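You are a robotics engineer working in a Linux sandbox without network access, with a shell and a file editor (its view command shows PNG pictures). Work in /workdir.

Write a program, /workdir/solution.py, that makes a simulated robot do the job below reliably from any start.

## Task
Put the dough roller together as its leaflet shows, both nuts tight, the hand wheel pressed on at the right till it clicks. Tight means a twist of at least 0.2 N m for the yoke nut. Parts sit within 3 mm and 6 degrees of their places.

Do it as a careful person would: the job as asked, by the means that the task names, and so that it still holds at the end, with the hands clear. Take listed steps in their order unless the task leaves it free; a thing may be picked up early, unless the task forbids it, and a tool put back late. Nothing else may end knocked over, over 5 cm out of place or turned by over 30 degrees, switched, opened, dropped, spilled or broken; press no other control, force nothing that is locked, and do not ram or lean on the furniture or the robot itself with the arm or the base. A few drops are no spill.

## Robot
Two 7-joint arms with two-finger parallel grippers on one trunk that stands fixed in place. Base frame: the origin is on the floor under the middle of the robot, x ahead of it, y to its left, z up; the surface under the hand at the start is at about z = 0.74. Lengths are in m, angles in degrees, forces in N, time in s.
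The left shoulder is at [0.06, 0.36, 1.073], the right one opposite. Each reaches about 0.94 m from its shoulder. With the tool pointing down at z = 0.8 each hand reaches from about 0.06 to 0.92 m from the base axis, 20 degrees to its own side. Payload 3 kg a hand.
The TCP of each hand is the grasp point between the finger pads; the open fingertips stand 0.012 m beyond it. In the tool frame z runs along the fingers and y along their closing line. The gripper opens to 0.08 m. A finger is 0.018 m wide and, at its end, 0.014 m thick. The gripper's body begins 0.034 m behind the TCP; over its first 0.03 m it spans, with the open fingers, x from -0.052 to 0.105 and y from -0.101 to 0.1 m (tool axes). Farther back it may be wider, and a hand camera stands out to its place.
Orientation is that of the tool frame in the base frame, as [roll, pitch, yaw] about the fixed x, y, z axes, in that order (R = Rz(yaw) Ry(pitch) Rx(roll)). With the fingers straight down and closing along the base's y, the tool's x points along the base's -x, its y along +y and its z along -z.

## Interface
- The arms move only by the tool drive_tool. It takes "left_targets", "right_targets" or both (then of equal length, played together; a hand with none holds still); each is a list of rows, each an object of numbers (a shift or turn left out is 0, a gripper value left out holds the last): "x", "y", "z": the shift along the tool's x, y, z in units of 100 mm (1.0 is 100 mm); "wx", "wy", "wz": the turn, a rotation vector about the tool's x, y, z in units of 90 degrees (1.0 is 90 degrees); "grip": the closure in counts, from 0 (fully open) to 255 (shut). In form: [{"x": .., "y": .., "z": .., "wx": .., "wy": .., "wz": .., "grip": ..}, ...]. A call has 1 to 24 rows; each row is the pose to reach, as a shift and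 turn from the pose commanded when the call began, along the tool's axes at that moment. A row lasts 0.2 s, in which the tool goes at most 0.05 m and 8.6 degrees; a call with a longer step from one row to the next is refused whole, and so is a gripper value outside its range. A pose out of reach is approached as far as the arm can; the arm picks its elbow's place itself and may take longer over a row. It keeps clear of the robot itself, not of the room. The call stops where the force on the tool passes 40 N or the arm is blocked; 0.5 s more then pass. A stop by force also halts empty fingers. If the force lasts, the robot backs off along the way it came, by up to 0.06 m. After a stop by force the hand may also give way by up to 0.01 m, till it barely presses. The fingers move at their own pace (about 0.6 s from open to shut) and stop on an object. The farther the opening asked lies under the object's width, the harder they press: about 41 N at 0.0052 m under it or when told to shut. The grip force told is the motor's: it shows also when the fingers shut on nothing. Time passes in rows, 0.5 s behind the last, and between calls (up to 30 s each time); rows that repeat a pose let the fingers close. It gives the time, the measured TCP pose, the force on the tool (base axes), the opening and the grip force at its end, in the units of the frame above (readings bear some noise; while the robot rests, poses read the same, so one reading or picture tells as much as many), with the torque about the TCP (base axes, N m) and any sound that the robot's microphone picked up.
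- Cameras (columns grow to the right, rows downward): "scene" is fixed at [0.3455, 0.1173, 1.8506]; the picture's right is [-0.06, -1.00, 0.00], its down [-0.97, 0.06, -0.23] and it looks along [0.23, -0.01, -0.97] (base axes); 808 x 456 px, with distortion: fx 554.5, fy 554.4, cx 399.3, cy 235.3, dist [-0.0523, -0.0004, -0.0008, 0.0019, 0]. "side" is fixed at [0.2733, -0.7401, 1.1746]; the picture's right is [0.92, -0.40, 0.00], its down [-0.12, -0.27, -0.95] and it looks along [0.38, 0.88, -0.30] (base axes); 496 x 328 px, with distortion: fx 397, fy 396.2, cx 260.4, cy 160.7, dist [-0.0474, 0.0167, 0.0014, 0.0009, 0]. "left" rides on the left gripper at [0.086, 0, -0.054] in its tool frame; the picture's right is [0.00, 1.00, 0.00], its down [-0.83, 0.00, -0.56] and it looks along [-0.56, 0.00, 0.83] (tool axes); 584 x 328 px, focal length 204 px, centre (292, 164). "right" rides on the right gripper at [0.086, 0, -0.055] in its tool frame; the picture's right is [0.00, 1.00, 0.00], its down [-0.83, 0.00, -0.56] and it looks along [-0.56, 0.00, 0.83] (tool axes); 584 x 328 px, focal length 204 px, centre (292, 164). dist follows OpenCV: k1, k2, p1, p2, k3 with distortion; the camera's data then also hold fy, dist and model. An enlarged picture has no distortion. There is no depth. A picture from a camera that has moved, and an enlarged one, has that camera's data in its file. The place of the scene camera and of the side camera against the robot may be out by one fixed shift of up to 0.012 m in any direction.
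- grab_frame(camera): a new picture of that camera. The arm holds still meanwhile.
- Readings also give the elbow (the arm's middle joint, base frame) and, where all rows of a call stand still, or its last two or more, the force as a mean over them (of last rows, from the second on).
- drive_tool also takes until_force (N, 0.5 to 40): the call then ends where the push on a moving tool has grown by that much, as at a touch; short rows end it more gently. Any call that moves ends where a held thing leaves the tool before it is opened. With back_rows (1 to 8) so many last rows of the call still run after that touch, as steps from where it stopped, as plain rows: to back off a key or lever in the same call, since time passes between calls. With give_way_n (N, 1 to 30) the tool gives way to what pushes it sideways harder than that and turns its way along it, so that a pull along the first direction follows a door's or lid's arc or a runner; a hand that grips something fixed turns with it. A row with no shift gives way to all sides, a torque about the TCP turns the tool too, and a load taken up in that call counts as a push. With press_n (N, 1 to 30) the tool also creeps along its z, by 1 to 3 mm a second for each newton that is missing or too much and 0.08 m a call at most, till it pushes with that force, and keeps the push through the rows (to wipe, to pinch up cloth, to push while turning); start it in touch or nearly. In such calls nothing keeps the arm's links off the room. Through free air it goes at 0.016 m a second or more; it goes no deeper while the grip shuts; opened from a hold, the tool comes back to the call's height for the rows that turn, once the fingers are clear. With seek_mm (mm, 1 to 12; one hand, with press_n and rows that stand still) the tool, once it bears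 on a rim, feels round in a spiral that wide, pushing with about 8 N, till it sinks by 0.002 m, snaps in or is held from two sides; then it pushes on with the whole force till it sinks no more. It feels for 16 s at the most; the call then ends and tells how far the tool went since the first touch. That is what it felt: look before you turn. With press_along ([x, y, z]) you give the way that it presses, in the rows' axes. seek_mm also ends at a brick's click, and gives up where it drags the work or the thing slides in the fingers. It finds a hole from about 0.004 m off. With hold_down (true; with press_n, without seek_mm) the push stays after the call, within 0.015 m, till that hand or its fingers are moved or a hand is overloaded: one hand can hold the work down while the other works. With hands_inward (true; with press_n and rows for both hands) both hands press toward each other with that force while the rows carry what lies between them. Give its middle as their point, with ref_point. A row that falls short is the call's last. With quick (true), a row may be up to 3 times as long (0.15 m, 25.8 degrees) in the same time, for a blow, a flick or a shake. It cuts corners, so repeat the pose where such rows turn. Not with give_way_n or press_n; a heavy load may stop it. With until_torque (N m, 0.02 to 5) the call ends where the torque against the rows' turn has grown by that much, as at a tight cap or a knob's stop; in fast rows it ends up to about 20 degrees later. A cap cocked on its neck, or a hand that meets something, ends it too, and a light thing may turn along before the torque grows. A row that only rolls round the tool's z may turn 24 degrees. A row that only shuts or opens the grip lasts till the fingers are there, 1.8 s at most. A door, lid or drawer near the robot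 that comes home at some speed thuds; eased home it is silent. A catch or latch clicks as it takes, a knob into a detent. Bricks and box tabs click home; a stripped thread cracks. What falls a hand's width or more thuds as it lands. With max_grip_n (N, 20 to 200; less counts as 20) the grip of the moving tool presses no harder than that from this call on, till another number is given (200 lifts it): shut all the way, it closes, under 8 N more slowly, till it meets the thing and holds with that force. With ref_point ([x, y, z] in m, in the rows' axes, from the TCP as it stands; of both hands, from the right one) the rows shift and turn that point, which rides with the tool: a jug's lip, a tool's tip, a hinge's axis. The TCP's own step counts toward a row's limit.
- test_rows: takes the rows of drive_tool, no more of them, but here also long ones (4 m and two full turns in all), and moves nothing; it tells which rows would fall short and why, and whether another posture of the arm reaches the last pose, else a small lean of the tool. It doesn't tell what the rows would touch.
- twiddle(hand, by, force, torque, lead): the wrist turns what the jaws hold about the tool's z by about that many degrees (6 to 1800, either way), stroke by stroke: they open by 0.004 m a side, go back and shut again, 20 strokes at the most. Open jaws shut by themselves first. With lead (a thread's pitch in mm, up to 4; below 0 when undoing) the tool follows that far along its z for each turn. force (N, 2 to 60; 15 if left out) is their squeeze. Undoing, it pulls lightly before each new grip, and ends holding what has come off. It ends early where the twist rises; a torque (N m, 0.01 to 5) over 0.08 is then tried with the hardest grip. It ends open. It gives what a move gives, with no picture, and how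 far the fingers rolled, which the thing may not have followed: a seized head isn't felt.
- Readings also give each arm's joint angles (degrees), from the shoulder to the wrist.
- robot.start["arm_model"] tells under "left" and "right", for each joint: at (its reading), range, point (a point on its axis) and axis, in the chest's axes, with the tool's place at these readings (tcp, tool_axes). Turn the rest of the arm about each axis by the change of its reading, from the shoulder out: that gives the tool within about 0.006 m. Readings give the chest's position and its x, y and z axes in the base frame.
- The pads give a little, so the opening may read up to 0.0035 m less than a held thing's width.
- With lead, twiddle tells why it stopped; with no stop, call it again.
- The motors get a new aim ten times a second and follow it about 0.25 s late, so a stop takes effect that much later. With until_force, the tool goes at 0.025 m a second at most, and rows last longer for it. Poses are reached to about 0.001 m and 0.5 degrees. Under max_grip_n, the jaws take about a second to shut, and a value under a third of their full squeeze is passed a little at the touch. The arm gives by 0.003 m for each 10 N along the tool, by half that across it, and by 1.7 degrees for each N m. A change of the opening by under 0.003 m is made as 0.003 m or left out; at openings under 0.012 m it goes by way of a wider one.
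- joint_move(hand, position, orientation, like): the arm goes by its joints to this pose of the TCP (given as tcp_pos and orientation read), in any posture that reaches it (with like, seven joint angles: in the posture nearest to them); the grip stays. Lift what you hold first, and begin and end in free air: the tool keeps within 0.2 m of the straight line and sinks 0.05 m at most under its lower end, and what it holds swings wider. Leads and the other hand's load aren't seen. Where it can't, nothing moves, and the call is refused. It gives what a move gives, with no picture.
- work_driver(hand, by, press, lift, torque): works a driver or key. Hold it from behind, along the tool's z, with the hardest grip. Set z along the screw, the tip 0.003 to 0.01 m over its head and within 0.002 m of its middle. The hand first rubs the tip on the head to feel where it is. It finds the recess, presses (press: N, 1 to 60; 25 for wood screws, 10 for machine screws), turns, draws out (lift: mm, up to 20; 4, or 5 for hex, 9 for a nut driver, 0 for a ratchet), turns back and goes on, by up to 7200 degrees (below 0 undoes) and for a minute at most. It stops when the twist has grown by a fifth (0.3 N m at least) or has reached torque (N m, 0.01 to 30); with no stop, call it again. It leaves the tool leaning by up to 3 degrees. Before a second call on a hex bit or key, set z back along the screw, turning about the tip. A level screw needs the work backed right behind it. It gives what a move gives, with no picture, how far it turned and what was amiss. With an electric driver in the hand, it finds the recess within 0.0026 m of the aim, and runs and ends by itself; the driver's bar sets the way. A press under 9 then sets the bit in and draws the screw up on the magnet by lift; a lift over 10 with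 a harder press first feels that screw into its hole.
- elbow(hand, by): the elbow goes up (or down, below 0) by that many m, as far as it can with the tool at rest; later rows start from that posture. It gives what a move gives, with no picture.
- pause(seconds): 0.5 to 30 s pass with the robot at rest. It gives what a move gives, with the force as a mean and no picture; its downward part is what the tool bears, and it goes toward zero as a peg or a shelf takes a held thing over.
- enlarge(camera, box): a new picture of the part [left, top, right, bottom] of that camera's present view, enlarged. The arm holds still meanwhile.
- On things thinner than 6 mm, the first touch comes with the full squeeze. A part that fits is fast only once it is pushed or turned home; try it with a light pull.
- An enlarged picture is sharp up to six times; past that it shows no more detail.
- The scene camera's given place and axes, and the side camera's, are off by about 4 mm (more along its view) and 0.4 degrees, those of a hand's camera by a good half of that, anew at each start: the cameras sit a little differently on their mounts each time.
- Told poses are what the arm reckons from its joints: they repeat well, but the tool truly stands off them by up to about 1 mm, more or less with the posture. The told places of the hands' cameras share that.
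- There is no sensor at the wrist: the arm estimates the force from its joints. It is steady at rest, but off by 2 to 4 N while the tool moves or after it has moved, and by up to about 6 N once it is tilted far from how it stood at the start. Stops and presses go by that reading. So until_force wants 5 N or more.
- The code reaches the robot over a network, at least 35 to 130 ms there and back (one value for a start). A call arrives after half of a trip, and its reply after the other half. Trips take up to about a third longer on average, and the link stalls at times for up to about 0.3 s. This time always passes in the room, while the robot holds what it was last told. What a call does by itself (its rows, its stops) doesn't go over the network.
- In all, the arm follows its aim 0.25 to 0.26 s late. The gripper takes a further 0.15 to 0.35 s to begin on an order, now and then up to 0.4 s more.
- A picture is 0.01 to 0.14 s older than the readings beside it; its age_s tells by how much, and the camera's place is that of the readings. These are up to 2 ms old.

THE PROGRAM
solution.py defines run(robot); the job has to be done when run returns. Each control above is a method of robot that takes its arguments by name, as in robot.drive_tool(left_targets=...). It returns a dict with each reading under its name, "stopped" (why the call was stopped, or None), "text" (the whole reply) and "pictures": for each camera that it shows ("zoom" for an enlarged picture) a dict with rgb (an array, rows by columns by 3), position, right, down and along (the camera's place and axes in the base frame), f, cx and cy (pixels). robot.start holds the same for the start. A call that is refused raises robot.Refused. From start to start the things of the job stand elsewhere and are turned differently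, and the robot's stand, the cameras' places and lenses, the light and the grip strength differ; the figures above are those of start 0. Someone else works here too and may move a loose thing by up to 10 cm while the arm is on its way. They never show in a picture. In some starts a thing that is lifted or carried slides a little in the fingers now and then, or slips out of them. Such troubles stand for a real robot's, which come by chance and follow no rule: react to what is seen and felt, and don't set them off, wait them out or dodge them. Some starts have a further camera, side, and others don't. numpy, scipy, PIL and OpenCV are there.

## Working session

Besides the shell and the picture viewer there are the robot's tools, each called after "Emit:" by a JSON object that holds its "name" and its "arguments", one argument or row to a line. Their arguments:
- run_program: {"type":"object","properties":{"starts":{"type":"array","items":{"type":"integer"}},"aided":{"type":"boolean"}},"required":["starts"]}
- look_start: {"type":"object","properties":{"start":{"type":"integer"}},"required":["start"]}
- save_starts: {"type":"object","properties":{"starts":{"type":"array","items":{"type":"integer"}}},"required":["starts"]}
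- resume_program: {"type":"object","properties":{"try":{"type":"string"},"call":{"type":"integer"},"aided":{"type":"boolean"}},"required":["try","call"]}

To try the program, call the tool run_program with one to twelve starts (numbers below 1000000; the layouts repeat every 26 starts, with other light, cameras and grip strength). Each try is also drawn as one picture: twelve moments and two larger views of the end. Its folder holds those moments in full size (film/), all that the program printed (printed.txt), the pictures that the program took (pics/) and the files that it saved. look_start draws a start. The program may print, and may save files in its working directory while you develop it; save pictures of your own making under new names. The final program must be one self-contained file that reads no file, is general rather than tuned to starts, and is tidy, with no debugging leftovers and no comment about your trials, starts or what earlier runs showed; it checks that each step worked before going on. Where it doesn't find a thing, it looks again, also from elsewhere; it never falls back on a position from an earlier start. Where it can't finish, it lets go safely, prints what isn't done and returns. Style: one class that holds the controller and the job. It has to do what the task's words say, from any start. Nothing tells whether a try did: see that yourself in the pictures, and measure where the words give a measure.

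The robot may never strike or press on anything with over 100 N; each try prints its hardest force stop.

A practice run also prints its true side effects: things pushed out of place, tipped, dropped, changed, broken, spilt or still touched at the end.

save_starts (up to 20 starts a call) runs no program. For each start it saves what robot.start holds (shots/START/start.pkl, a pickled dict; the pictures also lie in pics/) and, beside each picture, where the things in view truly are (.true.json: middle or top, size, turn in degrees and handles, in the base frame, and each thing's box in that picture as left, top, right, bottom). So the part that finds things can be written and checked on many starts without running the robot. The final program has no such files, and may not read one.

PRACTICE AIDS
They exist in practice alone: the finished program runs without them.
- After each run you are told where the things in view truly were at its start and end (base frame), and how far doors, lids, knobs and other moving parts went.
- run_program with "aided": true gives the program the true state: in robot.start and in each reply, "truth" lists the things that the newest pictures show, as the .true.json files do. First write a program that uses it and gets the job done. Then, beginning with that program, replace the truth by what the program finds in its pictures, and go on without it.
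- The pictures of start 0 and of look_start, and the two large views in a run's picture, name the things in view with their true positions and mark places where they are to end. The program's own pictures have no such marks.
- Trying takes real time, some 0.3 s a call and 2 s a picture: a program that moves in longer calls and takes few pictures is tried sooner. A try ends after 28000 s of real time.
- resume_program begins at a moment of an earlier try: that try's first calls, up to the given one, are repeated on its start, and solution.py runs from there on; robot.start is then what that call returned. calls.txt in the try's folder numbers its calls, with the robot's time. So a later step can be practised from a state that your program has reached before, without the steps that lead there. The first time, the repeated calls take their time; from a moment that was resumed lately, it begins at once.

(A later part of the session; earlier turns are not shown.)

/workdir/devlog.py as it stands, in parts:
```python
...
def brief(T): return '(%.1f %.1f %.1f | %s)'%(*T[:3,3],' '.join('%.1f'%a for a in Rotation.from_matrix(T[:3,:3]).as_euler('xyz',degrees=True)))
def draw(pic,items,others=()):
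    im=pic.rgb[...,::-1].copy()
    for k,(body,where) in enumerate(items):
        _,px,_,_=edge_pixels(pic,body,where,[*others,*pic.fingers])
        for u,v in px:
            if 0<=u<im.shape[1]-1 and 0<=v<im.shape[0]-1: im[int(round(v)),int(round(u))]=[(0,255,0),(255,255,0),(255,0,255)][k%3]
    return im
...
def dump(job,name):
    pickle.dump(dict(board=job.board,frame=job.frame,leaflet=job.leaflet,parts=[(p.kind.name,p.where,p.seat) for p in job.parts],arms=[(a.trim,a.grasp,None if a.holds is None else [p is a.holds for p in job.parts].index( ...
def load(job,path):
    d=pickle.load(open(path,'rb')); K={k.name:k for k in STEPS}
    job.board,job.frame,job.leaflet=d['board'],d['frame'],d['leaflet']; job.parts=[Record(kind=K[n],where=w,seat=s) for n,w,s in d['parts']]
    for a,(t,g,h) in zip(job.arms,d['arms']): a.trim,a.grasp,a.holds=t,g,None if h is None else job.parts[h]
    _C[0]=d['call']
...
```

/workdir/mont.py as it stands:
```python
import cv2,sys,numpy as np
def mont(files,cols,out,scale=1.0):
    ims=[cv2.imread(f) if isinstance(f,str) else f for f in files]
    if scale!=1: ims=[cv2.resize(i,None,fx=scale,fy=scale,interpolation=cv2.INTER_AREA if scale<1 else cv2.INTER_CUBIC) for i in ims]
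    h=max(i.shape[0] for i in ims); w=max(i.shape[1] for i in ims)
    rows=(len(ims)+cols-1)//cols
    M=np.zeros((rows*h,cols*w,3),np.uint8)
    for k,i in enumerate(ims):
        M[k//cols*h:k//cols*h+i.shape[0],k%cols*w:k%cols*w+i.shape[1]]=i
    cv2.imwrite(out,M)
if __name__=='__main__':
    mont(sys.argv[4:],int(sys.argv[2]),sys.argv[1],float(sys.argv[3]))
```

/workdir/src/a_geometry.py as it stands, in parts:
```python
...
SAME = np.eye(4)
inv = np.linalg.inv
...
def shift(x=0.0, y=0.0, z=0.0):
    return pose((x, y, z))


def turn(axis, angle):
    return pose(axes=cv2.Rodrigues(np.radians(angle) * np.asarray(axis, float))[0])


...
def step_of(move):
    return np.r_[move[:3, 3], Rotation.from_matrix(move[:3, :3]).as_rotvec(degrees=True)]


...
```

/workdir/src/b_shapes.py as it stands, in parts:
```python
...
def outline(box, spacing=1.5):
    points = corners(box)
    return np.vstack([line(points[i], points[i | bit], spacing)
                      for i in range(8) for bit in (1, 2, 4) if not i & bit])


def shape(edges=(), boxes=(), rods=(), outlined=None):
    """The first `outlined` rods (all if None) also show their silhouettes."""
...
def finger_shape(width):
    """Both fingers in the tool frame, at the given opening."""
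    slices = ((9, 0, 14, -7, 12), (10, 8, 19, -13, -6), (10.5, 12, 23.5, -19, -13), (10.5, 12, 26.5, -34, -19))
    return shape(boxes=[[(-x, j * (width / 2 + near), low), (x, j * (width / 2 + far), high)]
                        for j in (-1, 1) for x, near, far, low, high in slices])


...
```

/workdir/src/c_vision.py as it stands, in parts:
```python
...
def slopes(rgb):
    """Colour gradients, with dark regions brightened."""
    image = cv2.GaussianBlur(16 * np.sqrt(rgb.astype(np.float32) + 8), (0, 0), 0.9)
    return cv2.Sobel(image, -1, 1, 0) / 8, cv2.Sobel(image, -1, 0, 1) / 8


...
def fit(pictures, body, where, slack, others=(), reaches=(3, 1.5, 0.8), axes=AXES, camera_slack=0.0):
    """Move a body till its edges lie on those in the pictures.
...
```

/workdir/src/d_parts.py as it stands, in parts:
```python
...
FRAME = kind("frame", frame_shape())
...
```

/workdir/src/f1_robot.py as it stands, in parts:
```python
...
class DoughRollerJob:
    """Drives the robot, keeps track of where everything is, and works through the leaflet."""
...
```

View /workdir/v/m.png

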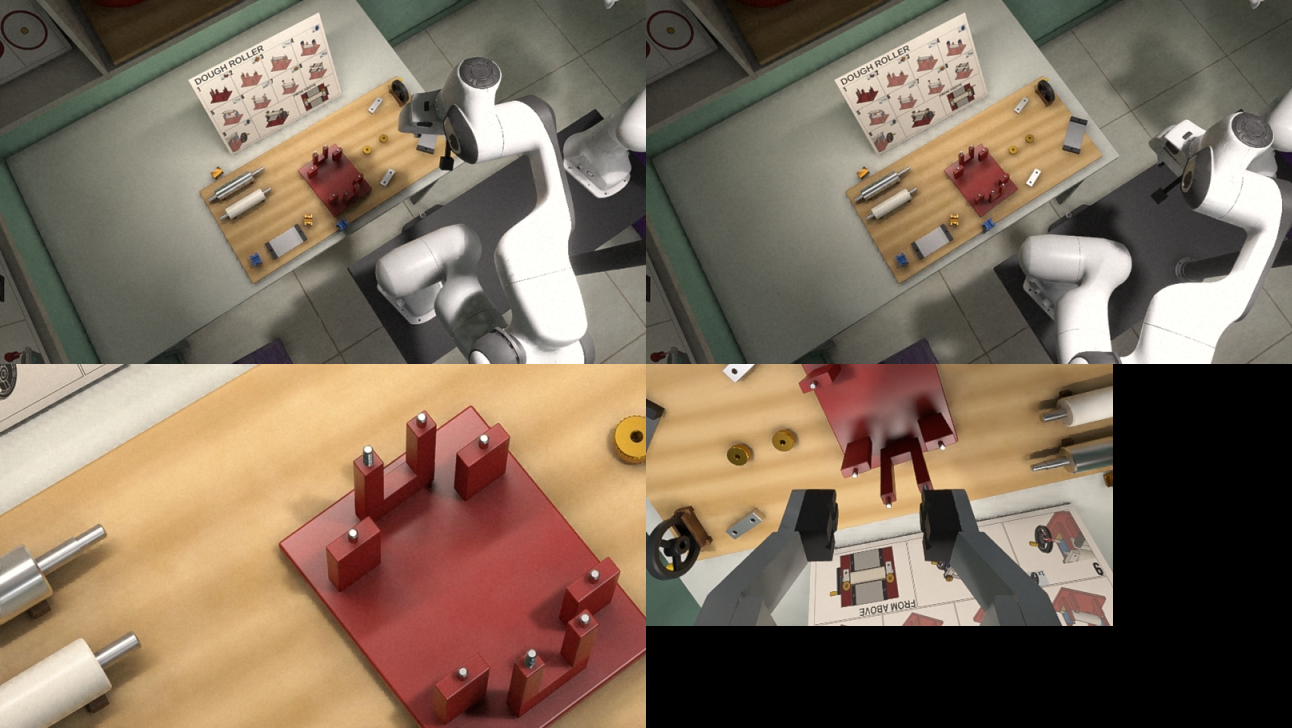

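Emit:
{"name": "run_program", "arguments": {
  "starts": [0,27,28,3,30,5,7,34,35,10,11,38],
  "aided": true
}}

```text
start 0: the program ran to its end; ended at 54 s after 58 calls; force stops 0; side effects: none; picture: runs/018_start0/film.png
truly, at the start (base frame, m): roller frame middle [0.687, 0.064, 0.818], turned 141.0 degrees; drive roller middle [0.765, 0.336, 0.772], turned 0.0 degrees; pressure roller middle [0.695, 0.345, 0.772], turned 0.0 degrees; bronze bearing middle [0.844, 0.387, 0.752], turned -153.0 degrees; blue spacer middle [0.503, 0.071, 0.77], turned 132.0 degrees; roller yoke middle [0.768, -0.199, 0.758], turned -80.0 degrees; dough chute middle [0.533, 0.428, 0.759], turned 118.0 degrees; bronze bearing middle [0.669, 0.213, 0.763], turned -171.0 degrees; blue spacer middle [0.527, 0.15, 0.77], turned -107.0 degrees; roller yoke middle [0.514, -0.054, 0.758], turned 123.0 degrees; dough chute middle [0.537, -0.184, 0.759], turned -40.0 degrees; yoke nut middle [0.658, -0.085, 0.759], turned -29.0 degrees; yoke nut middle [0.636, -0.209, 0.759], turned -163.0 degrees; hand wheel middle [0.746, -0.276, 0.792], turned 180.0 degrees
truly, at the end (base frame, m): roller frame middle [0.687, 0.064, 0.818], turned 141.0 degrees; drive roller middle [0.765, 0.336, 0.772], turned 0.0 degrees; pressure roller middle [0.695, 0.345, 0.772], turned 0.0 degrees; bronze bearing middle [0.844, 0.387, 0.752], turned -153.0 degrees; blue spacer middle [0.503, 0.071, 0.77], turned 132.0 degrees; roller yoke middle [0.768, -0.199, 0.758], turned -80.0 degrees; dough chute middle [0.533, 0.428, 0.759], turned 118.0 degrees; bronze bearing middle [0.669, 0.213, 0.763], turned -171.0 degrees; blue spacer middle [0.527, 0.15, 0.77], turned -107.0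 degrees; roller yoke middle [0.514, -0.054, 0.758], turned 123.0 degrees; dough chute middle [0.537, -0.184, 0.759], turned -40.0 degrees; yoke nut middle [0.658, -0.085, 0.759], turned -29.0 degrees; yoke nut middle [0.636, -0.209, 0.759], turned -163.0 degrees; hand wheel middle [0.746, -0.276, 0.792], turned 180.0 degrees; dough roller board middle [0.645, 0.07, 0.755], turned -90.0 degrees; dough roller leaflet middle [0.959, 0.109, 0.873], turned -89.0 degrees

start 27: the program ran to its end; ended at 57 s after 57 calls; force stops 0; side effects: none; picture: runs/018_start27/film.png
truly, at the start (base frame, m): roller frame middle [0.668, -0.004, 0.818], turned -135.0 degrees; drive roller middle [0.92, 0.121, 0.772], turned -45.0 degrees; pressure roller middle [0.877, 0.177, 0.772], turned -45.0 degrees; bronze bearing middle [0.622, 0.132, 0.763], turned -134.0 degrees; blue spacer middle [0.859, 0.255, 0.77], turned 19.0 degrees; roller yoke middle [0.482, -0.221, 0.758], turned 38.0 degrees; dough chute middle [0.779, 0.295, 0.759], turned -124.0 degrees; bronze bearing middle [0.656, 0.191, 0.763], turned 172.0 degrees; blue spacer middle [0.486, 0.033, 0.77], turned -163.0 degrees; roller yoke middle [0.622, -0.134, 0.758], turned -138.0 degrees; dough chute middle [0.367, -0.091, 0.759], turned -139.0 degrees; yoke nut middle [0.523, -0.115, 0.759], turned -129.0 degrees; yoke nut middle [0.463, -0.152, 0.759], turned -135.0 degrees; hand wheel middle [0.473, -0.299, 0.792], turned 135.0 degrees; dough roller leaflet middle [0.823, -0.247, 0.873], turned -132.0 degrees; dough roller board middle [0.647, 0.018, 0.755], turned -135.0 degrees
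truly, at the end (base frame, m): roller frame middle [0.668, -0.004, 0.818], turned -135.0 degrees; drive roller middle [0.92, 0.121, 0.772], turned -45.0 degrees; pressure roller middle [0.877, 0.177, 0.772], turned -45.0 degrees; bronze bearing middle [0.622, 0.132, 0.763], turned -134.0 degrees; blue spacer middle [0.859, 0.255, 0.77], turned 19.0 degrees; roller yoke middle [0.482, -0.221, 0.758], turned 38.0 degrees; dough chute middle [0.779, 0.295, 0.759], turned -124.0 degrees; bronze bearing middle [0.656, 0.191, 0.763], turned 172.0 degrees; blue spacer middle [0.486, 0.033, 0.77], turned -163.0 degrees; roller yoke middle [0.622, -0.134, 0.758], turned -138.0 degrees; dough chute middle [0.367, -0.091, 0.759], turned -139.0 degrees; yoke nut middle [0.523, -0.115, 0.759], turned -129.0 degrees; yoke nut middle [0.463, -0.152, 0.759], turned -135.0 degrees; hand wheel middle [0.473, -0.299, 0.792], turned 135.0 degrees; dough roller board middle [0.647, 0.018, 0.755], turned -135.0 degrees; dough roller leaflet middle [0.823, -0.247, 0.873], turned -132.0 degrees

start 28: the program ran to its end; ended at 62 s after 60 calls; force stops 0; side effects: none; picture: runs/018_start28/film.png
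truly, at the start (base frame, m): roller frame middle [0.531, 0.069, 0.818], turned -3.0 degrees; drive roller middle [0.665, 0.336, 0.772], turned 0.0 degrees; pressure roller middle [0.595, 0.345, 0.772], turned 0.0 degrees; bronze bearing middle [0.616, 0.196, 0.763], turned 28.0 degrees; blue spacer middle [0.523, 0.403, 0.77], turned -27.0 degrees; roller yoke middle [0.553, -0.271, 0.758], turned 132.0 degrees; dough chute middle [0.413, 0.24, 0.759], turned 85.0 degrees; bronze bearing middle [0.415, 0.439, 0.763], turned 0.0 degrees; blue spacer middle [0.396, 0.013, 0.77], turned -137.0 degrees; roller yoke middle [0.47, -0.262, 0.758], turned -44.0 degrees; dough chute middle [0.389, -0.202, 0.759], turned -92.0 degrees; yoke nut middle [0.518, -0.091, 0.759], turned 103.0 degrees; yoke nut middle [0.493, -0.18, 0.759], turned 111.0 degrees; hand wheel middle [0.646, -0.276, 0.792], turned 180.0 degrees; lid finial middle [0.84, 0.217, 1.386], turned -90.0 degrees; dough roller board middle [0.545, 0.07, 0.755], turned -90.0 degrees
truly, at the end (base frame, m): roller frame middle [0.531, 0.069, 0.818], turned -3.0 degrees; drive roller middle [0.665, 0.336, 0.772], turned 0.0 degrees; pressure roller middle [0.595, 0.345, 0.772], turned 0.0 degrees; bronze bearing middle [0.616, 0.196, 0.763], turned 28.0 degrees; blue spacer middle [0.523, 0.403, 0.77], turned -27.0 degrees; roller yoke middle [0.553, -0.271, 0.758], turned 132.0 degrees; dough chute middle [0.413, 0.24, 0.759], turned 85.0 degrees; bronze bearing middle [0.415, 0.439, 0.763], turned 0.0 degrees; blue spacer middle [0.396, 0.013, 0.77], turned -137.0 degrees; roller yoke middle [0.47, -0.262, 0.758], turned -44.0 degrees; dough chute middle [0.389, -0.202, 0.759], turned -92.0 degrees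; yoke nut middle [0.518, -0.091, 0.759], turned 103.0 degrees; yoke nut middle [0.493, -0.18, 0.759], turned 111.0 degrees; hand wheel middle [0.646, -0.276, 0.792], turned 180.0 degrees; dough roller board middle [0.545, 0.07, 0.755], turned -90.0 degrees; dough roller leaflet middle [0.863, 0.035, 0.873], turned -88.0 degrees

start 3: the program ran to its end; ended at 56 s after 59 calls; force stops 0; side effects: none; picture: runs/018_start3/film.png
truly, at the start (base frame, m): roller frame middle [0.657, -0.204, 0.818], turned 136.0 degrees; drive roller middle [0.885, -0.056, 0.772], turned -45.0 degrees; pressure roller middle [0.841, 0.0, 0.772], turned -45.0 degrees; bronze bearing middle [0.745, -0.128, 0.763], turned 3.0 degrees; blue spacer middle [0.571, -0.088, 0.77], turned 108.0 degrees; roller yoke middle [0.299, -0.323, 0.758], turned 116.0 degrees; dough chute middle [0.74, 0.104, 0.759], turned -141.0 degrees; bronze bearing middle [0.696, -0.004, 0.763], turned 135.0 degrees; blue spacer middle [0.601, 0.054, 0.77], turned 32.0 degrees; roller yoke middle [0.475, -0.368, 0.758], turned 81.0 degrees; dough chute middle [0.445, -0.138, 0.759], turned 37.0 degrees; yoke nut middle [0.491, -0.185, 0.759], turned 30.0 degrees; yoke nut middle [0.393, -0.321, 0.759], turned 113.0 degrees; hand wheel middle [0.438, -0.475, 0.792], turned 135.0 degrees; dough roller board middle [0.612, -0.159, 0.755], turned -135.0 degrees
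truly, at the end (base frame, m): roller frame middle [0.657, -0.204, 0.818], turned 136.0 degrees; drive roller middle [0.885, -0.056, 0.772], turned -45.0 degrees; pressure roller middle [0.841, 0.0, 0.772], turned -45.0 degrees; bronze bearing middle [0.745, -0.128, 0.763], turned 3.0 degrees; blue spacer middle [0.571, -0.088, 0.77], turned 108.0 degrees; roller yoke middle [0.299, -0.323, 0.758], turned 116.0 degrees; dough chute middle [0.74, 0.104, 0.759], turned -141.0 degrees; bronze bearing middle [0.696, -0.004, 0.763], turned 135.0 degrees; blue spacer middle [0.601, 0.054, 0.77], turned 32.0 degrees; roller yoke middle [0.475, -0.368, 0.758], turned 81.0 degrees; dough chute middle [0.445, -0.138, 0.759], turned 37.0 degrees; yoke nut middle [0.491, -0.185, 0.759], turned 30.0 degrees; yoke nut middle [0.393, -0.321, 0.759], turned 113.0 degrees; hand wheel middle [0.438, -0.475, 0.792], turned 135.0 degrees; dough roller board middle [0.612, -0.159, 0.755], turned -135.0 degrees; dough roller leaflet middle [0.865, -0.327, 0.873], turned -134.0 degrees

start 30: the program ran to its end; ended at 53 s after 57 calls; force stops 0; side effects: none; picture: runs/018_start30/film.png
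truly, at the start (base frame, m): roller frame middle [0.687, -0.014, 0.818], turned -60.0 degrees; drive roller middle [0.92, 0.121, 0.772], turned -45.0 degrees; pressure roller middle [0.877, 0.177, 0.772], turned -45.0 degrees; bronze bearing middle [0.608, 0.141, 0.763], turned 97.0 degrees; blue spacer middle [0.894, 0.378, 0.752], turned 176.0 degrees; roller yoke middle [0.532, -0.238, 0.758], turned 115.0 degrees; dough chute middle [0.728, 0.261, 0.759], turned -135.0 degrees; bronze bearing middle [0.8, 0.333, 0.763], turned -163.0 degrees; blue spacer middle [0.779, 0.15, 0.77], turned -111.0 degrees; roller yoke middle [0.453, 0.056, 0.758], turned 108.0 degrees; dough chute middle [0.403, -0.064, 0.759], turned -135.0 degrees; yoke nut middle [0.522, -0.04, 0.759], turned -20.0 degrees; yoke nut middle [0.416, -0.134, 0.759], turned -109.0 degrees; hand wheel middle [0.473, -0.299, 0.792], turned 135.0 degrees; new year tray board middle [0.924, -0.292, 1.366], turned -135.0 degrees
truly, at the end (base frame, m): roller frame middle [0.687, -0.014, 0.818], turned -60.0 degrees; drive roller middle [0.92, 0.121, 0.772], turned -45.0 degrees; pressure roller middle [0.877, 0.177, 0.772], turned -45.0 degrees; bronze bearing middle [0.608, 0.141, 0.763], turned 97.0 degrees; blue spacer middle [0.894, 0.378, 0.752], turned 176.0 degrees; roller yoke middle [0.532, -0.238, 0.758], turned 115.0 degrees; dough chute middle [0.728, 0.261, 0.759], turned -135.0 degrees; bronze bearing middle [0.8, 0.333, 0.763], turned -163.0 degrees; blue spacer middle [0.779, 0.15, 0.77], turned -111.0 degrees; roller yoke middle [0.453, 0.056, 0.758], turned 108.0 degrees; dough chute middle [0.403, -0.064, 0.759], turned -135.0 degrees; yoke nut middle [0.522, -0.04, 0.759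], turned -20.0 degrees; yoke nut middle [0.416, -0.134, 0.759], turned -109.0 degrees; hand wheel middle [0.473, -0.299, 0.792], turned 135.0 degrees; dough roller board middle [0.647, 0.018, 0.755], turned -135.0 degrees; dough roller leaflet middle [0.917, -0.15, 0.873], turned -140.0 degrees

start 5: the program ran to its end; ended at 47 s after 52 calls; force stops 0; side effects: none; picture: runs/018_start5/film.png
truly, at the start (base frame, m): roller frame middle [0.475, 0.42, 0.818], turned -90.0 degrees; drive roller middle [0.565, 0.686, 0.772], turned 0.0 degrees; pressure roller middle [0.495, 0.695, 0.772], turned 0.0 degrees; bronze bearing middle [0.587, 0.535, 0.763], turned 109.0 degrees; blue spacer middle [0.282, 0.516, 0.77], turned -55.0 degrees; roller yoke middle [0.336, 0.452, 0.758], turned 164.0 degrees; dough chute middle [0.343, 0.661, 0.759], turned 99.0 degrees; bronze bearing middle [0.439, 0.69, 0.763], turned -88.0 degrees; blue spacer middle [0.351, 0.333, 0.77], turned 152.0 degrees; roller yoke middle [0.378, 0.05, 0.758], turned -142.0 degrees; dough chute middle [0.327, 0.171, 0.759], turned -102.0 degrees; yoke nut middle [0.44, 0.281, 0.759], turned -11.0 degrees; yoke nut middle [0.458, 0.188, 0.759], turned 59.0 degrees; hand wheel middle [0.546, 0.074, 0.792], turned 180.0 degrees; dough roller board middle [0.445, 0.42, 0.755], turned -90.0 degrees; dough roller leaflet middle [0.723, 0.432, 0.873], turned -90.0 degrees
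truly, at the end (base frame, m): roller frame middle [0.475, 0.42, 0.818], turned -90.0 degrees; drive roller middle [0.565, 0.686, 0.772], turned 0.0 degrees; pressure roller middle [0.495, 0.695, 0.772], turned 0.0 degrees; bronze bearing middle [0.587, 0.535, 0.763], turned 109.0 degrees; blue spacer middle [0.282, 0.516, 0.77], turned -55.0 degrees; roller yoke middle [0.336, 0.452, 0.758], turned 164.0 degrees; dough chute middle [0.343, 0.661, 0.759], turned 99.0 degrees; bronze bearing middle [0.439, 0.69, 0.763], turned -88.0 degrees; blue spacer middle [0.351, 0.333, 0.77], turned 152.0 degrees; roller yoke middle [0.378, 0.05, 0.758], turned -142.0 degrees; dough chute middle [0.327, 0.171, 0.759], turned -102.0 degrees; yoke nut middle [0.44, 0.281, 0.759], turned -11.0 degrees; yoke nut middle [0.458, 0.188, 0.759], turned 59.0 degrees; hand wheel middle [0.546, 0.074, 0.792], turned 180.0 degrees; dough roller board middle [0.445, 0.42, 0.755], turned -90.0 degrees; dough roller leaflet middle [0.723, 0.432, 0.873], turned -90.0 degrees

start 7: the program ran to its end; ended at 64 s after 64 calls; force stops 0; side effects: none; picture: runs/018_start7/film.png
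truly, at the start (base frame, m): roller frame middle [0.616, -0.103, 0.818], turned 38.0 degrees; drive roller middle [0.885, 0.085, 0.772], turned -45.0 degrees; pressure roller middle [0.842, 0.141, 0.772], turned -44.0 degrees; bronze bearing middle [0.622, 0.145, 0.763], turned 125.0 degrees; blue spacer middle [0.52, 0.02, 0.77], turned -35.0 degrees; roller yoke middle [0.394, -0.113, 0.758], turned -154.0 degrees; dough chute middle [0.693, 0.226, 0.759], turned -135.0 degrees; bronze bearing middle [0.859, 0.288, 0.759], turned -89.0 degrees; blue spacer middle [0.419, -0.004, 0.77], turned -138.0 degrees; roller yoke middle [0.524, -0.299, 0.758], turned -55.0 degrees; dough chute middle [0.337, -0.228, 0.759], turned 10.0 degrees; yoke nut middle [0.444, -0.079, 0.759], turned -144.0 degrees; yoke nut middle [0.469, -0.195, 0.759], turned 75.0 degrees; hand wheel middle [0.438, -0.334, 0.792], turned 135.0 degrees; roast peanut dish middle [0.702, -0.362, 1.389], turned -135.0 degrees; dough roller board middle [0.612, -0.018, 0.755], turned -135.0 degrees
truly, at the end (base frame, m): roller frame middle [0.616, -0.103, 0.818], turned 38.0 degrees; drive roller middle [0.885, 0.085, 0.772], turned -45.0 degrees; pressure roller middle [0.842, 0.141, 0.772], turned -44.0 degrees; bronze bearing middle [0.622, 0.145, 0.763], turned 125.0 degrees; blue spacer middle [0.52, 0.02, 0.77], turned -35.0 degrees; roller yoke middle [0.394, -0.113, 0.758], turned -154.0 degrees; dough chute middle [0.693, 0.226, 0.759], turned -135.0 degrees; bronze bearing middle [0.859, 0.288, 0.759], turned -89.0 degrees; blue spacer middle [0.419, -0.004, 0.77], turned -138.0 degrees; roller yoke middle [0.524, -0.299, 0.758], turned -55.0 degrees; dough chute middle [0.337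, -0.228, 0.759], turned 10.0 degrees; yoke nut middle [0.444, -0.079, 0.759], turned -144.0 degrees; yoke nut middle [0.469, -0.195, 0.759], turned 75.0 degrees; hand wheel middle [0.438, -0.334, 0.792], turned 135.0 degrees; dough roller board middle [0.612, -0.018, 0.755], turned -135.0 degrees; dough roller leaflet middle [0.875, -0.191, 0.873], turned -127.0 degrees

start 34: the program ran to its end; ended at 46 s after 52 calls; force stops 0; side effects: none; picture: runs/018_start34/film.png
truly, at the start (base frame, m): roller frame middle [0.506, 0.404, 0.818], turned -177.0 degrees; drive roller middle [0.565, 0.636, 0.772], turned 0.0 degrees; pressure roller middle [0.495, 0.645, 0.772], turned 0.0 degrees; bronze bearing middle [0.403, 0.518, 0.763], turned 154.0 degrees; blue spacer middle [0.315, 0.491, 0.77], turned 72.0 degrees; roller yoke middle [0.551, 0.125, 0.758], turned -33.0 degrees; dough chute middle [0.319, 0.634, 0.759], turned 125.0 degrees; bronze bearing middle [0.481, 0.52, 0.763], turned -12.0 degrees; blue spacer middle [0.319, 0.414, 0.77], turned 29.0 degrees; roller yoke middle [0.355, 0.324, 0.758], turned -81.0 degrees; dough chute middle [0.363, 0.071, 0.759], turned -72.0 degrees; yoke nut middle [0.386, 0.279, 0.759], turned -28.0 degrees; yoke nut middle [0.471, 0.153, 0.759], turned 12.0 degrees; hand wheel middle [0.546, 0.024, 0.792], turned 180.0 degrees; dough roller board middle [0.445, 0.37, 0.755], turned -90.0 degrees; lid finial middle [0.74, 0.517, 1.386], turned -90.0 degrees
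truly, at the end (base frame, m): roller frame middle [0.506, 0.404, 0.818], turned -177.0 degrees; drive roller middle [0.565, 0.636, 0.772], turned 0.0 degrees; pressure roller middle [0.495, 0.645, 0.772], turned 0.0 degrees; bronze bearing middle [0.403, 0.518, 0.763], turned 154.0 degrees; blue spacer middle [0.315, 0.491, 0.77], turned 72.0 degrees; roller yoke middle [0.551, 0.125, 0.758], turned -33.0 degrees; dough chute middle [0.319, 0.634, 0.759], turned 125.0 degrees; bronze bearing middle [0.481, 0.52, 0.763], turned -12.0 degrees; blue spacer middle [0.319, 0.414, 0.77], turned 29.0 degrees; roller yoke middle [0.355, 0.324, 0.758], turned -81.0 degrees; dough chute middle [0.363, 0.071, 0.759], turned -72.0 degrees; yoke nut middle [0.386, 0.279, 0.759], turned -28.0 degrees; yoke nut middle [0.471, 0.153, 0.759], turned 12.0 degrees; hand wheel middle [0.546, 0.024, 0.792], turned 180.0 degrees; dough roller board middle [0.445, 0.37, 0.755], turned -90.0 degrees; dough roller leaflet middle [0.743, 0.29, 0.873], turned -97.0 degrees

start 35: the program ran to its end; ended at 58 s after 52 calls; force stops 0; side effects: none; picture: runs/018_start35/film.png
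truly, at the start (base frame, m): roller frame middle [0.668, -0.004, 0.818], turned -135.0 degrees; drive roller middle [0.92, 0.121, 0.772], turned -45.0 degrees; pressure roller middle [0.877, 0.177, 0.772], turned -45.0 degrees; bronze bearing middle [0.851, 0.384, 0.752], turned -43.0 degrees; blue spacer middle [0.595, 0.187, 0.77], turned 128.0 degrees; roller yoke middle [0.428, -0.23, 0.758], turned 145.0 degrees; dough chute middle [0.764, 0.316, 0.759], turned -121.0 degrees; bronze bearing middle [0.726, 0.203, 0.763], turned 134.0 degrees; blue spacer middle [0.747, 0.097, 0.77], turned 60.0 degrees; roller yoke middle [0.482, 0.052, 0.758], turned 114.0 degrees; dough chute middle [0.349, -0.178, 0.759], turned -174.0 degrees; yoke nut middle [0.541, -0.062, 0.759], turned -69.0 degrees; yoke nut middle [0.453, -0.131, 0.759], turned -7.0 degrees; hand wheel middle [0.473, -0.299, 0.792], turned 135.0 degrees; dough roller board middle [0.647, 0.018, 0.755], turned -135.0 degrees; dough roller leaflet middle [0.904, -0.159, 0.873], turned -140.0 degrees
truly, at the end (base frame, m): roller frame middle [0.668, -0.004, 0.818], turned -135.0 degrees; drive roller middle [0.92, 0.121, 0.772], turned -45.0 degrees; pressure roller middle [0.877, 0.177, 0.772], turned -45.0 degrees; bronze bearing middle [0.851, 0.384, 0.752], turned -43.0 degrees; blue spacer middle [0.595, 0.187, 0.77], turned 128.0 degrees; roller yoke middle [0.428, -0.23, 0.758], turned 145.0 degrees; dough chute middle [0.764, 0.316, 0.759], turned -121.0 degrees; bronze bearing middle [0.726, 0.203, 0.763], turned 134.0 degrees; blue spacer middle [0.747, 0.097, 0.77], turned 60.0 degrees; roller yoke middle [0.482, 0.052, 0.758], turned 114.0 degrees; dough chute middle [0.349, -0.178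, 0.759], turned -174.0 degrees; yoke nut middle [0.541, -0.062, 0.759], turned -69.0 degrees; yoke nut middle [0.453, -0.131, 0.759], turned -7.0 degrees; hand wheel middle [0.473, -0.299, 0.792], turned 135.0 degrees; dough roller board middle [0.647, 0.018, 0.755], turned -135.0 degrees; dough roller leaflet middle [0.904, -0.159, 0.873], turned -140.0 degrees

start 10: the program ran to its end; ended at 55 s after 63 calls; force stops 0; side effects: none; picture: runs/018_start10/film.png
truly, at the start (base frame, m): roller frame middle [0.668, -0.004, 0.818], turned -135.0 degrees; drive roller middle [0.92, 0.121, 0.772], turned -45.0 degrees; pressure roller middle [0.877, 0.177, 0.772], turned -45.0 degrees; bronze bearing middle [0.655, 0.201, 0.763], turned -126.0 degrees; blue spacer middle [0.857, 0.33, 0.77], turned -91.0 degrees; roller yoke middle [0.611, -0.202, 0.758], turned -134.0 degrees; dough chute middle [0.554, 0.088, 0.759], turned -123.0 degrees; bronze bearing middle [0.786, 0.078, 0.763], turned 166.0 degrees; blue spacer middle [0.638, 0.15, 0.77], turned 148.0 degrees; roller yoke middle [0.526, -0.219, 0.758], turned 144.0 degrees; dough chute middle [0.371, -0.095, 0.759], turned 78.0 degrees; yoke nut middle [0.504, -0.067, 0.759], turned 162.0 degrees; yoke nut middle [0.453, -0.182, 0.759], turned 87.0 degrees; hand wheel middle [0.473, -0.299, 0.792], turned 135.0 degrees; dough roller board middle [0.647, 0.018, 0.755], turned -135.0 degrees; dough roller leaflet middle [0.88, -0.2, 0.873], turned -132.0 degrees
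truly, at the end (base frame, m): roller frame middle [0.668, -0.004, 0.818], turned -135.0 degrees; drive roller middle [0.92, 0.121, 0.772], turned -45.0 degrees; pressure roller middle [0.877, 0.177, 0.772], turned -45.0 degrees; bronze bearing middle [0.655, 0.201, 0.763], turned -126.0 degrees; blue spacer middle [0.857, 0.33, 0.77], turned -91.0 degrees; roller yoke middle [0.611, -0.202, 0.758], turned -134.0 degrees; dough chute middle [0.554, 0.088, 0.759], turned -123.0 degrees; bronze bearing middle [0.786, 0.078, 0.763], turned 166.0 degrees; blue spacer middle [0.638, 0.15, 0.77], turned 148.0 degrees; roller yoke middle [0.526, -0.219, 0.758], turned 144.0 degrees; dough chute middle [0.371, -0.095, 0.759], turned 78.0 degrees; yoke nut middle [0.504, -0.067, 0.759], turned 162.0 degrees; yoke nut middle [0.453, -0.182, 0.759], turned 87.0 degrees; hand wheel middle [0.473, -0.299, 0.792], turned 135.0 degrees; dough roller board middle [0.647, 0.018, 0.755], turned -135.0 degrees; dough roller leaflet middle [0.88, -0.2, 0.873], turned -132.0 degrees

start 11: the program ran to its end; ended at 64 s after 58 calls; force stops 0; side effects: none; picture: runs/018_start11/film.png
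truly, at the start (base frame, m): roller frame middle [0.675, 0.07, 0.818], turned -90.0 degrees; drive roller middle [0.765, 0.336, 0.772], turned 0.0 degrees; pressure roller middle [0.695, 0.345, 0.772], turned 0.0 degrees; bronze bearing middle [0.826, 0.396, 0.759], turned 120.0 degrees; blue spacer middle [0.546, 0.228, 0.77], turned 95.0 degrees; roller yoke middle [0.511, -0.005, 0.758], turned -123.0 degrees; dough chute middle [0.509, 0.131, 0.759], turned -130.0 degrees; bronze bearing middle [0.618, 0.479, 0.752], turned 103.0 degrees; blue spacer middle [0.479, 0.265, 0.77], turned 150.0 degrees; roller yoke middle [0.679, -0.21, 0.758], turned 172.0 degrees; dough chute middle [0.561, -0.287, 0.759], turned -40.0 degrees; yoke nut middle [0.606, -0.099, 0.759], turned 131.0 degrees; yoke nut middle [0.585, -0.2, 0.759], turned 93.0 degrees; hand wheel middle [0.746, -0.276, 0.792], turned 180.0 degrees; dough roller board middle [0.645, 0.07, 0.755], turned -90.0 degrees
truly, at the end (base frame, m): roller frame middle [0.675, 0.07, 0.818], turned -90.0 degrees; drive roller middle [0.765, 0.336, 0.772], turned 0.0 degrees; pressure roller middle [0.695, 0.345, 0.772], turned 0.0 degrees; bronze bearing middle [0.826, 0.396, 0.759], turned 120.0 degrees; blue spacer middle [0.546, 0.228, 0.77], turned 95.0 degrees; roller yoke middle [0.511, -0.005, 0.758], turned -123.0 degrees; dough chute middle [0.509, 0.131, 0.759], turned -130.0 degrees; bronze bearing middle [0.618, 0.479, 0.752], turned 103.0 degrees; blue spacer middle [0.479, 0.265, 0.77], turned 150.0 degrees; roller yoke middle [0.679, -0.21, 0.758], turned 172.0 degrees; dough chute middle [0.561, -0.287, 0.759], turned -40.0 degrees; yoke nut middle [0.606, -0.099, 0.759], turned 131.0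 degrees; yoke nut middle [0.585, -0.2, 0.759], turned 93.0 degrees; hand wheel middle [0.746, -0.276, 0.792], turned 180.0 degrees; dough roller board middle [0.645, 0.07, 0.755], turned -90.0 degrees; dough roller leaflet middle [0.922, -0.022, 0.873], turned -91.0 degrees

start 38: the program ran to its end; ended at 48 s after 52 calls; force stops 0; side effects: none; picture: runs/018_start38/film.png
truly, at the start (base frame, m): roller frame middle [0.525, 0.42, 0.818], turned -90.0 degrees; drive roller middle [0.615, 0.686, 0.772], turned 0.0 degrees; pressure roller middle [0.545, 0.695, 0.772], turned 0.0 degrees; bronze bearing middle [0.675, 0.677, 0.759], turned 53.0 degrees; blue spacer middle [0.467, 0.76, 0.77], turned -70.0 degrees; roller yoke middle [0.339, 0.154, 0.758], turned 85.0 degrees; dough chute middle [0.378, 0.587, 0.759], turned -79.0 degrees; bronze bearing middle [0.404, 0.695, 0.763], turned 20.0 degrees; blue spacer middle [0.696, 0.728, 0.757], turned 92.0 degrees; roller yoke middle [0.512, 0.082, 0.758], turned 147.0 degrees; dough chute middle [0.371, 0.401, 0.759], turned -46.0 degrees; yoke nut middle [0.525, 0.243, 0.759], turned 104.0 degrees; yoke nut middle [0.518, 0.188, 0.759], turned 85.0 degrees; hand wheel middle [0.596, 0.074, 0.792], turned 180.0 degrees; dough roller board middle [0.495, 0.42, 0.755], turned -90.0 degrees; peanut roll dish middle [0.802, 0.053, 1.389], turned -90.0 degrees
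truly, at the end (base frame, m): roller frame middle [0.525, 0.42, 0.818], turned -90.0 degrees; drive roller middle [0.615, 0.686, 0.772], turned 0.0 degrees; pressure roller middle [0.545, 0.695, 0.772], turned 0.0 degrees; bronze bearing middle [0.675, 0.677, 0.759], turned 53.0 degrees; blue spacer middle [0.467, 0.76, 0.77], turned -70.0 degrees; roller yoke middle [0.339, 0.154, 0.758], turned 85.0 degrees; dough chute middle [0.378, 0.587, 0.759], turned -79.0 degrees; bronze bearing middle [0.404, 0.695, 0.763], turned 20.0 degrees; blue spacer middle [0.696, 0.728, 0.757], turned 92.0 degrees; roller yoke middle [0.512, 0.082, 0.758], turned 147.0 degrees; dough chute middle [0.371, 0.401, 0.759], turned -46.0 degrees; yoke nut middle [0.525, 0.243, 0.759], turned 104.0 degrees; yoke nut middle [0.518, 0.188, 0.759], turned 85.0 degrees; hand wheel middle [0.596, 0.074, 0.792], turned 180.0 degrees; dough roller board middle [0.495, 0.42, 0.755], turned -90.0 degrees; dough roller leaflet middle [0.801, 0.399, 0.873], turned -92.0 degrees
```

```bash
cd /workdir
cat > emu.py <<'E'
from off import *
SV={int(p.split('start')[1].split('/')[0])%26:p for p in glob.glob('/workdir/runs/01[78]_start*/survey.pkl')}
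class Fake:
    """scene-only robot made of stored tiles"""
    def __init__(s,n):
        s.d=d=pickle.load(open(SV[n],'rb')); s.start=d['start']; s.n=0
        s.tiles=[dict(t,rgb=cv2.imdecode(t['rgb'],1)) for t in d['tiles']]
    def enlarge(s,camera,box):
        assert camera=='scene'; s.n+=1
        c=s.start['pictures']['scene']; k=c['dist'][0]
        def und(p):
            q=(np.array(p,float)-(c['cx'],c['cy']))/c['f']; x=q
            for _ in range(4): x=q/(1+k*x@x)
            return x
        a,b=und(box[:2]),und(box[2:]); f=min(808/(b-a)[0],455/(b-a)[1]); m=(a+b)/2; cx,cy=404-f*m[0],227.5-f*m[1]
        out=None
        for t in [s.d['wide'],*s.tiles]:
            r=f/t['f']; img=t['rgb']
            if r<0.8: img=cv2.GaussianBlur(img,(0,0),0.35/r)
            M=np.array([[r,0,cx-.5-r*(t['cx']-.5)],[0,r,cy-.5-r*(t['cy']-.5)]])
            if out is None:
                out=cv2.warpAffine(img,M,(808,455),flags=cv2.INTER_CUBIC,borderMode=cv2.BORDER_REPLICATE); base=out.astype(np.float32); 
                if r<1.15: break
                continue
            w=cv2.warpAffine(img,M,(808,455),flags=cv2.INTER_CUBIC); k_=cv2.erode(cv2.warpAffine(np.ones(img.shape[:2],np.uint8),M,(808,455),flags=cv2.INTER_NEAREST),np.ones((5,5)))>0
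            if k_.sum()>100:
                g=(base[k_].mean(0)/w[k_].mean(0)); out[k_]=np.clip(w[k_]*g,0,255)
        return dict(text='',pictures=dict(zoom=dict(s.d['wide'],rgb=out,f=f,cx=cx,cy=cy)))
def emu_job(n):
    job=DoughRollerJob(Fake(n)); job.clear_view=lambda p:None; job.make_way=lambda a:None; job.in_reach=lambda *a:True; job.travel=lambda *a:False
    return job
def truths(job): return list({(t['name'],tuple(t['centre'])):t for t in job.robot.d['truth']}.values())
if __name__=='__main__':
    mont([pickle.load(open(SV[n],'rb'))['first']['rgb'][...,::-1] for n in range(13) if n!=6],3,'v/m.png',0.6)
E
python3 emu.py
```

```text
(no output)
```

View /workdir/v/m.png

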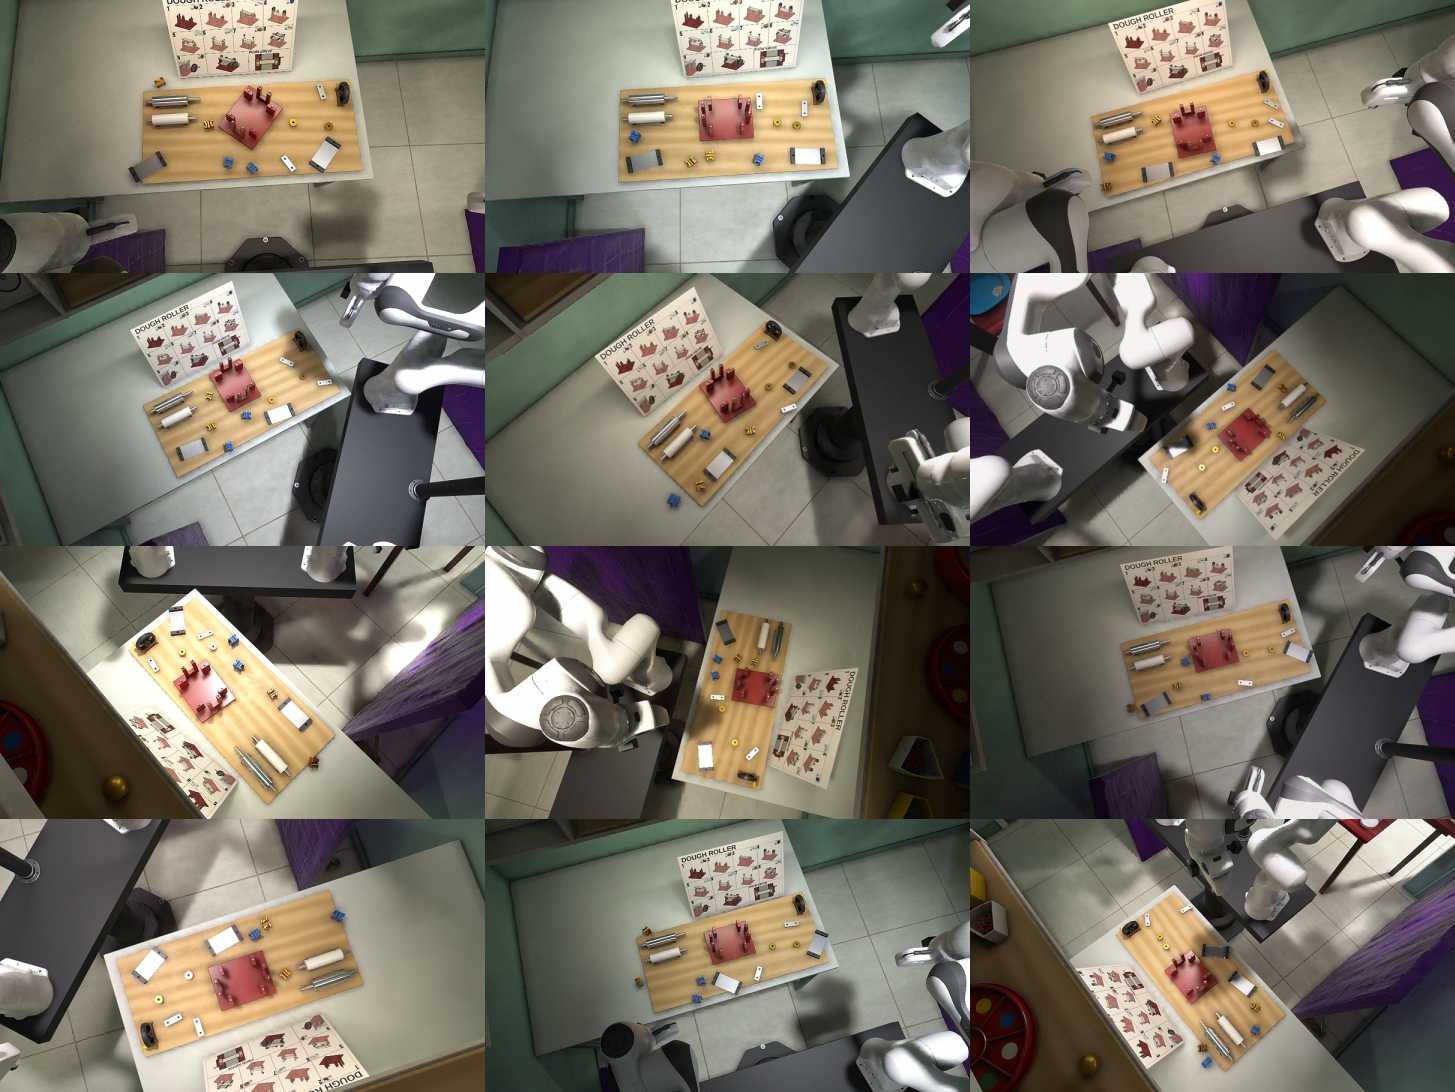

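```bash
cd /workdir; cat > t8.py <<'E'
from emu import *
def cal(job,d,name):
    pics=[Record(**vars(p),slopes=slopes(p.rgb)) for p in d['cal'][name]]
    if len(pics)<4: return None
    t=[t for t in d['truth'] if t['name']=='roller frame'][0]; F=shift(*np.array(t['centre'])*1000)@shift(z=-66)@turn(Z,t['yaw']); told=pics[0].view
    fr=fit(pics,FRAME.shape,F,[4,4,0,0,0,3],(),(7,4,2,1,0.8),camera_slack=np.array([3,3,5,0.3,0.3,0.3]))
    return inv(told)@pics[0].view,fr
DATA=[]
for n in range(13):
    job=emu_job(n); d=job.robot.d
    for name in('left','right'):
        c=cal(job,d,name)
        if c is None: continue
        for w in (80,30):
            p=d[name+str(w)]; DATA.append(Record(n=n,name=name,rgb=p.rgb,f=p.f,centre=p.centre,told=inv(p.tool)@p.view,trim=c[0],width=p.width))
        print(n,name,step_of(c[0]),brief(c[1]))
pickle.dump(DATA,open('tmp/fingers.pkl','wb'))
ims=[]
for D in (DATA[1],DATA[11]):
    k=5; p=Record(rgb=cv2.resize(D.rgb,None,fx=k,fy=k,interpolation=cv2.INTER_CUBIC),view=D.told@D.trim,f=D.f*k,centre=(D.centre+.5)*k-.5,fingers=[])
    b=finger_shape(D.width); sh=shape([outline(x,0.3) for x in b.boxes],b.boxes)
    im=draw(p,[(sh,SAME)]); im=(255*(im/255.)**0.6).astype(np.uint8); ims.append(im[650:1400,800:1500])
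mont(ims,2,'v/m.png')
E
python3 t8.py
```

```text
0 left [-0.88  0.67 -3.5  -0.12  0.09 -0.04] (686.4 63.3 752.0 | 0.0 0.0 140.8)
0 right [ 0.99 -0.74  6.39  0.05  0.01 -0.12] (686.5 65.6 752.0 | 0.0 0.0 140.8)
1 left [ 0.04 -3.31 -6.43  0.17 -0.15  0.07] (669.7 -4.6 752.0 | 0.0 0.0 -135.3)
1 right [-0.19 -0.7   2.18  0.11 -0.02  0.21] (668.6 -3.9 752.0 | 0.0 0.0 -135.4)
2 left [ 5.79  0.9  -1.88  0.06  0.02 -0.1 ] (530.7 67.7 752.0 | 0.0 0.0 -3.3)
2 right [-1.22 -0.74 -4.45 -0.2  -0.16 -0.05] (531.0 69.1 752.0 | 0.0 0.0 -3.5)
3 left [ 0.23 -2.15 -3.68 -0.34 -0.21  0.  ] (656.1 -203.5 752.0 | 0.0 0.0 135.7)
3 right [ 0.68  2.31 -3.04  0.06  0.17 -0.02] (656.4 -204.6 752.0 | 0.0 0.0 135.9)
4 left [ 1.76  0.76 -0.98 -0.1  -0.04 -0.03] (687.5 -14.0 752.0 | 0.0 0.0 -60.1)
4 right [ 1.37  0.03  6.99 -0.    0.09 -0.12] (687.0 -15.6 752.0 | 0.0 0.0 -60.0)
5 left [-0.11  3.39 -3.31  0.07 -0.09 -0.01] (475.5 421.0 752.0 | 0.0 0.0 -89.8)
6 left [ 0.44 -0.31  4.66 -0.13  0.16 -0.08] (413.7 382.1 752.0 | 0.0 0.0 5.0)
6 right [ 1.15  1.06 -7.6   0.07  0.    0.2 ] (413.4 381.4 752.0 | 0.0 0.0 5.0)
7 left [ 1.53  0.15 -3.07  0.17 -0.1  -0.1 ] (616.1 -103.1 752.0 | 0.0 0.0 38.6)
7 right [ 2.68  0.11 -1.62 -0.1  -0.02  0.07] (614.4 -102.8 752.0 | 0.0 0.0 38.0)
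8 left [-2.08  2.46 -1.42  0.14  0.01  0.33] (505.6 404.7 752.0 | 0.0 0.0 -176.7)
9 left [-0.61 -2.45  3.71  0.19 -0.06  0.1 ] (669.0 -3.4 752.0 | 0.0 0.0 -135.1)
9 right [-1.62  0.81  2.96  0.   -0.09  0.06] (667.6 -4.0 752.0 | 0.0 0.0 -135.1)
10 left [-0.75  0.51 -3.95 -0.34  0.07  0.09] (668.4 -3.8 752.0 | 0.0 0.0 -135.0)
10 right [-0.28 -0.51  4.41 -0.13  0.15 -0.09] (668.0 -2.8 752.0 | 0.0 0.0 -134.9)
11 left [ 0.49  2.84 -3.79 -0.02 -0.05 -0.02] (675.6 69.7 752.0 | 0.0 0.0 -89.9)
11 right [-2.66 -2.02  4.45 -0.15 -0.26 -0.14] (675.0 70.3 752.0 | 0.0 0.0 -90.1)
12 left [ 0.05  1.36  0.36 -0.12  0.1   0.06] (525.6 419.9 752.0 | 0.0 0.0 -90.2)
```

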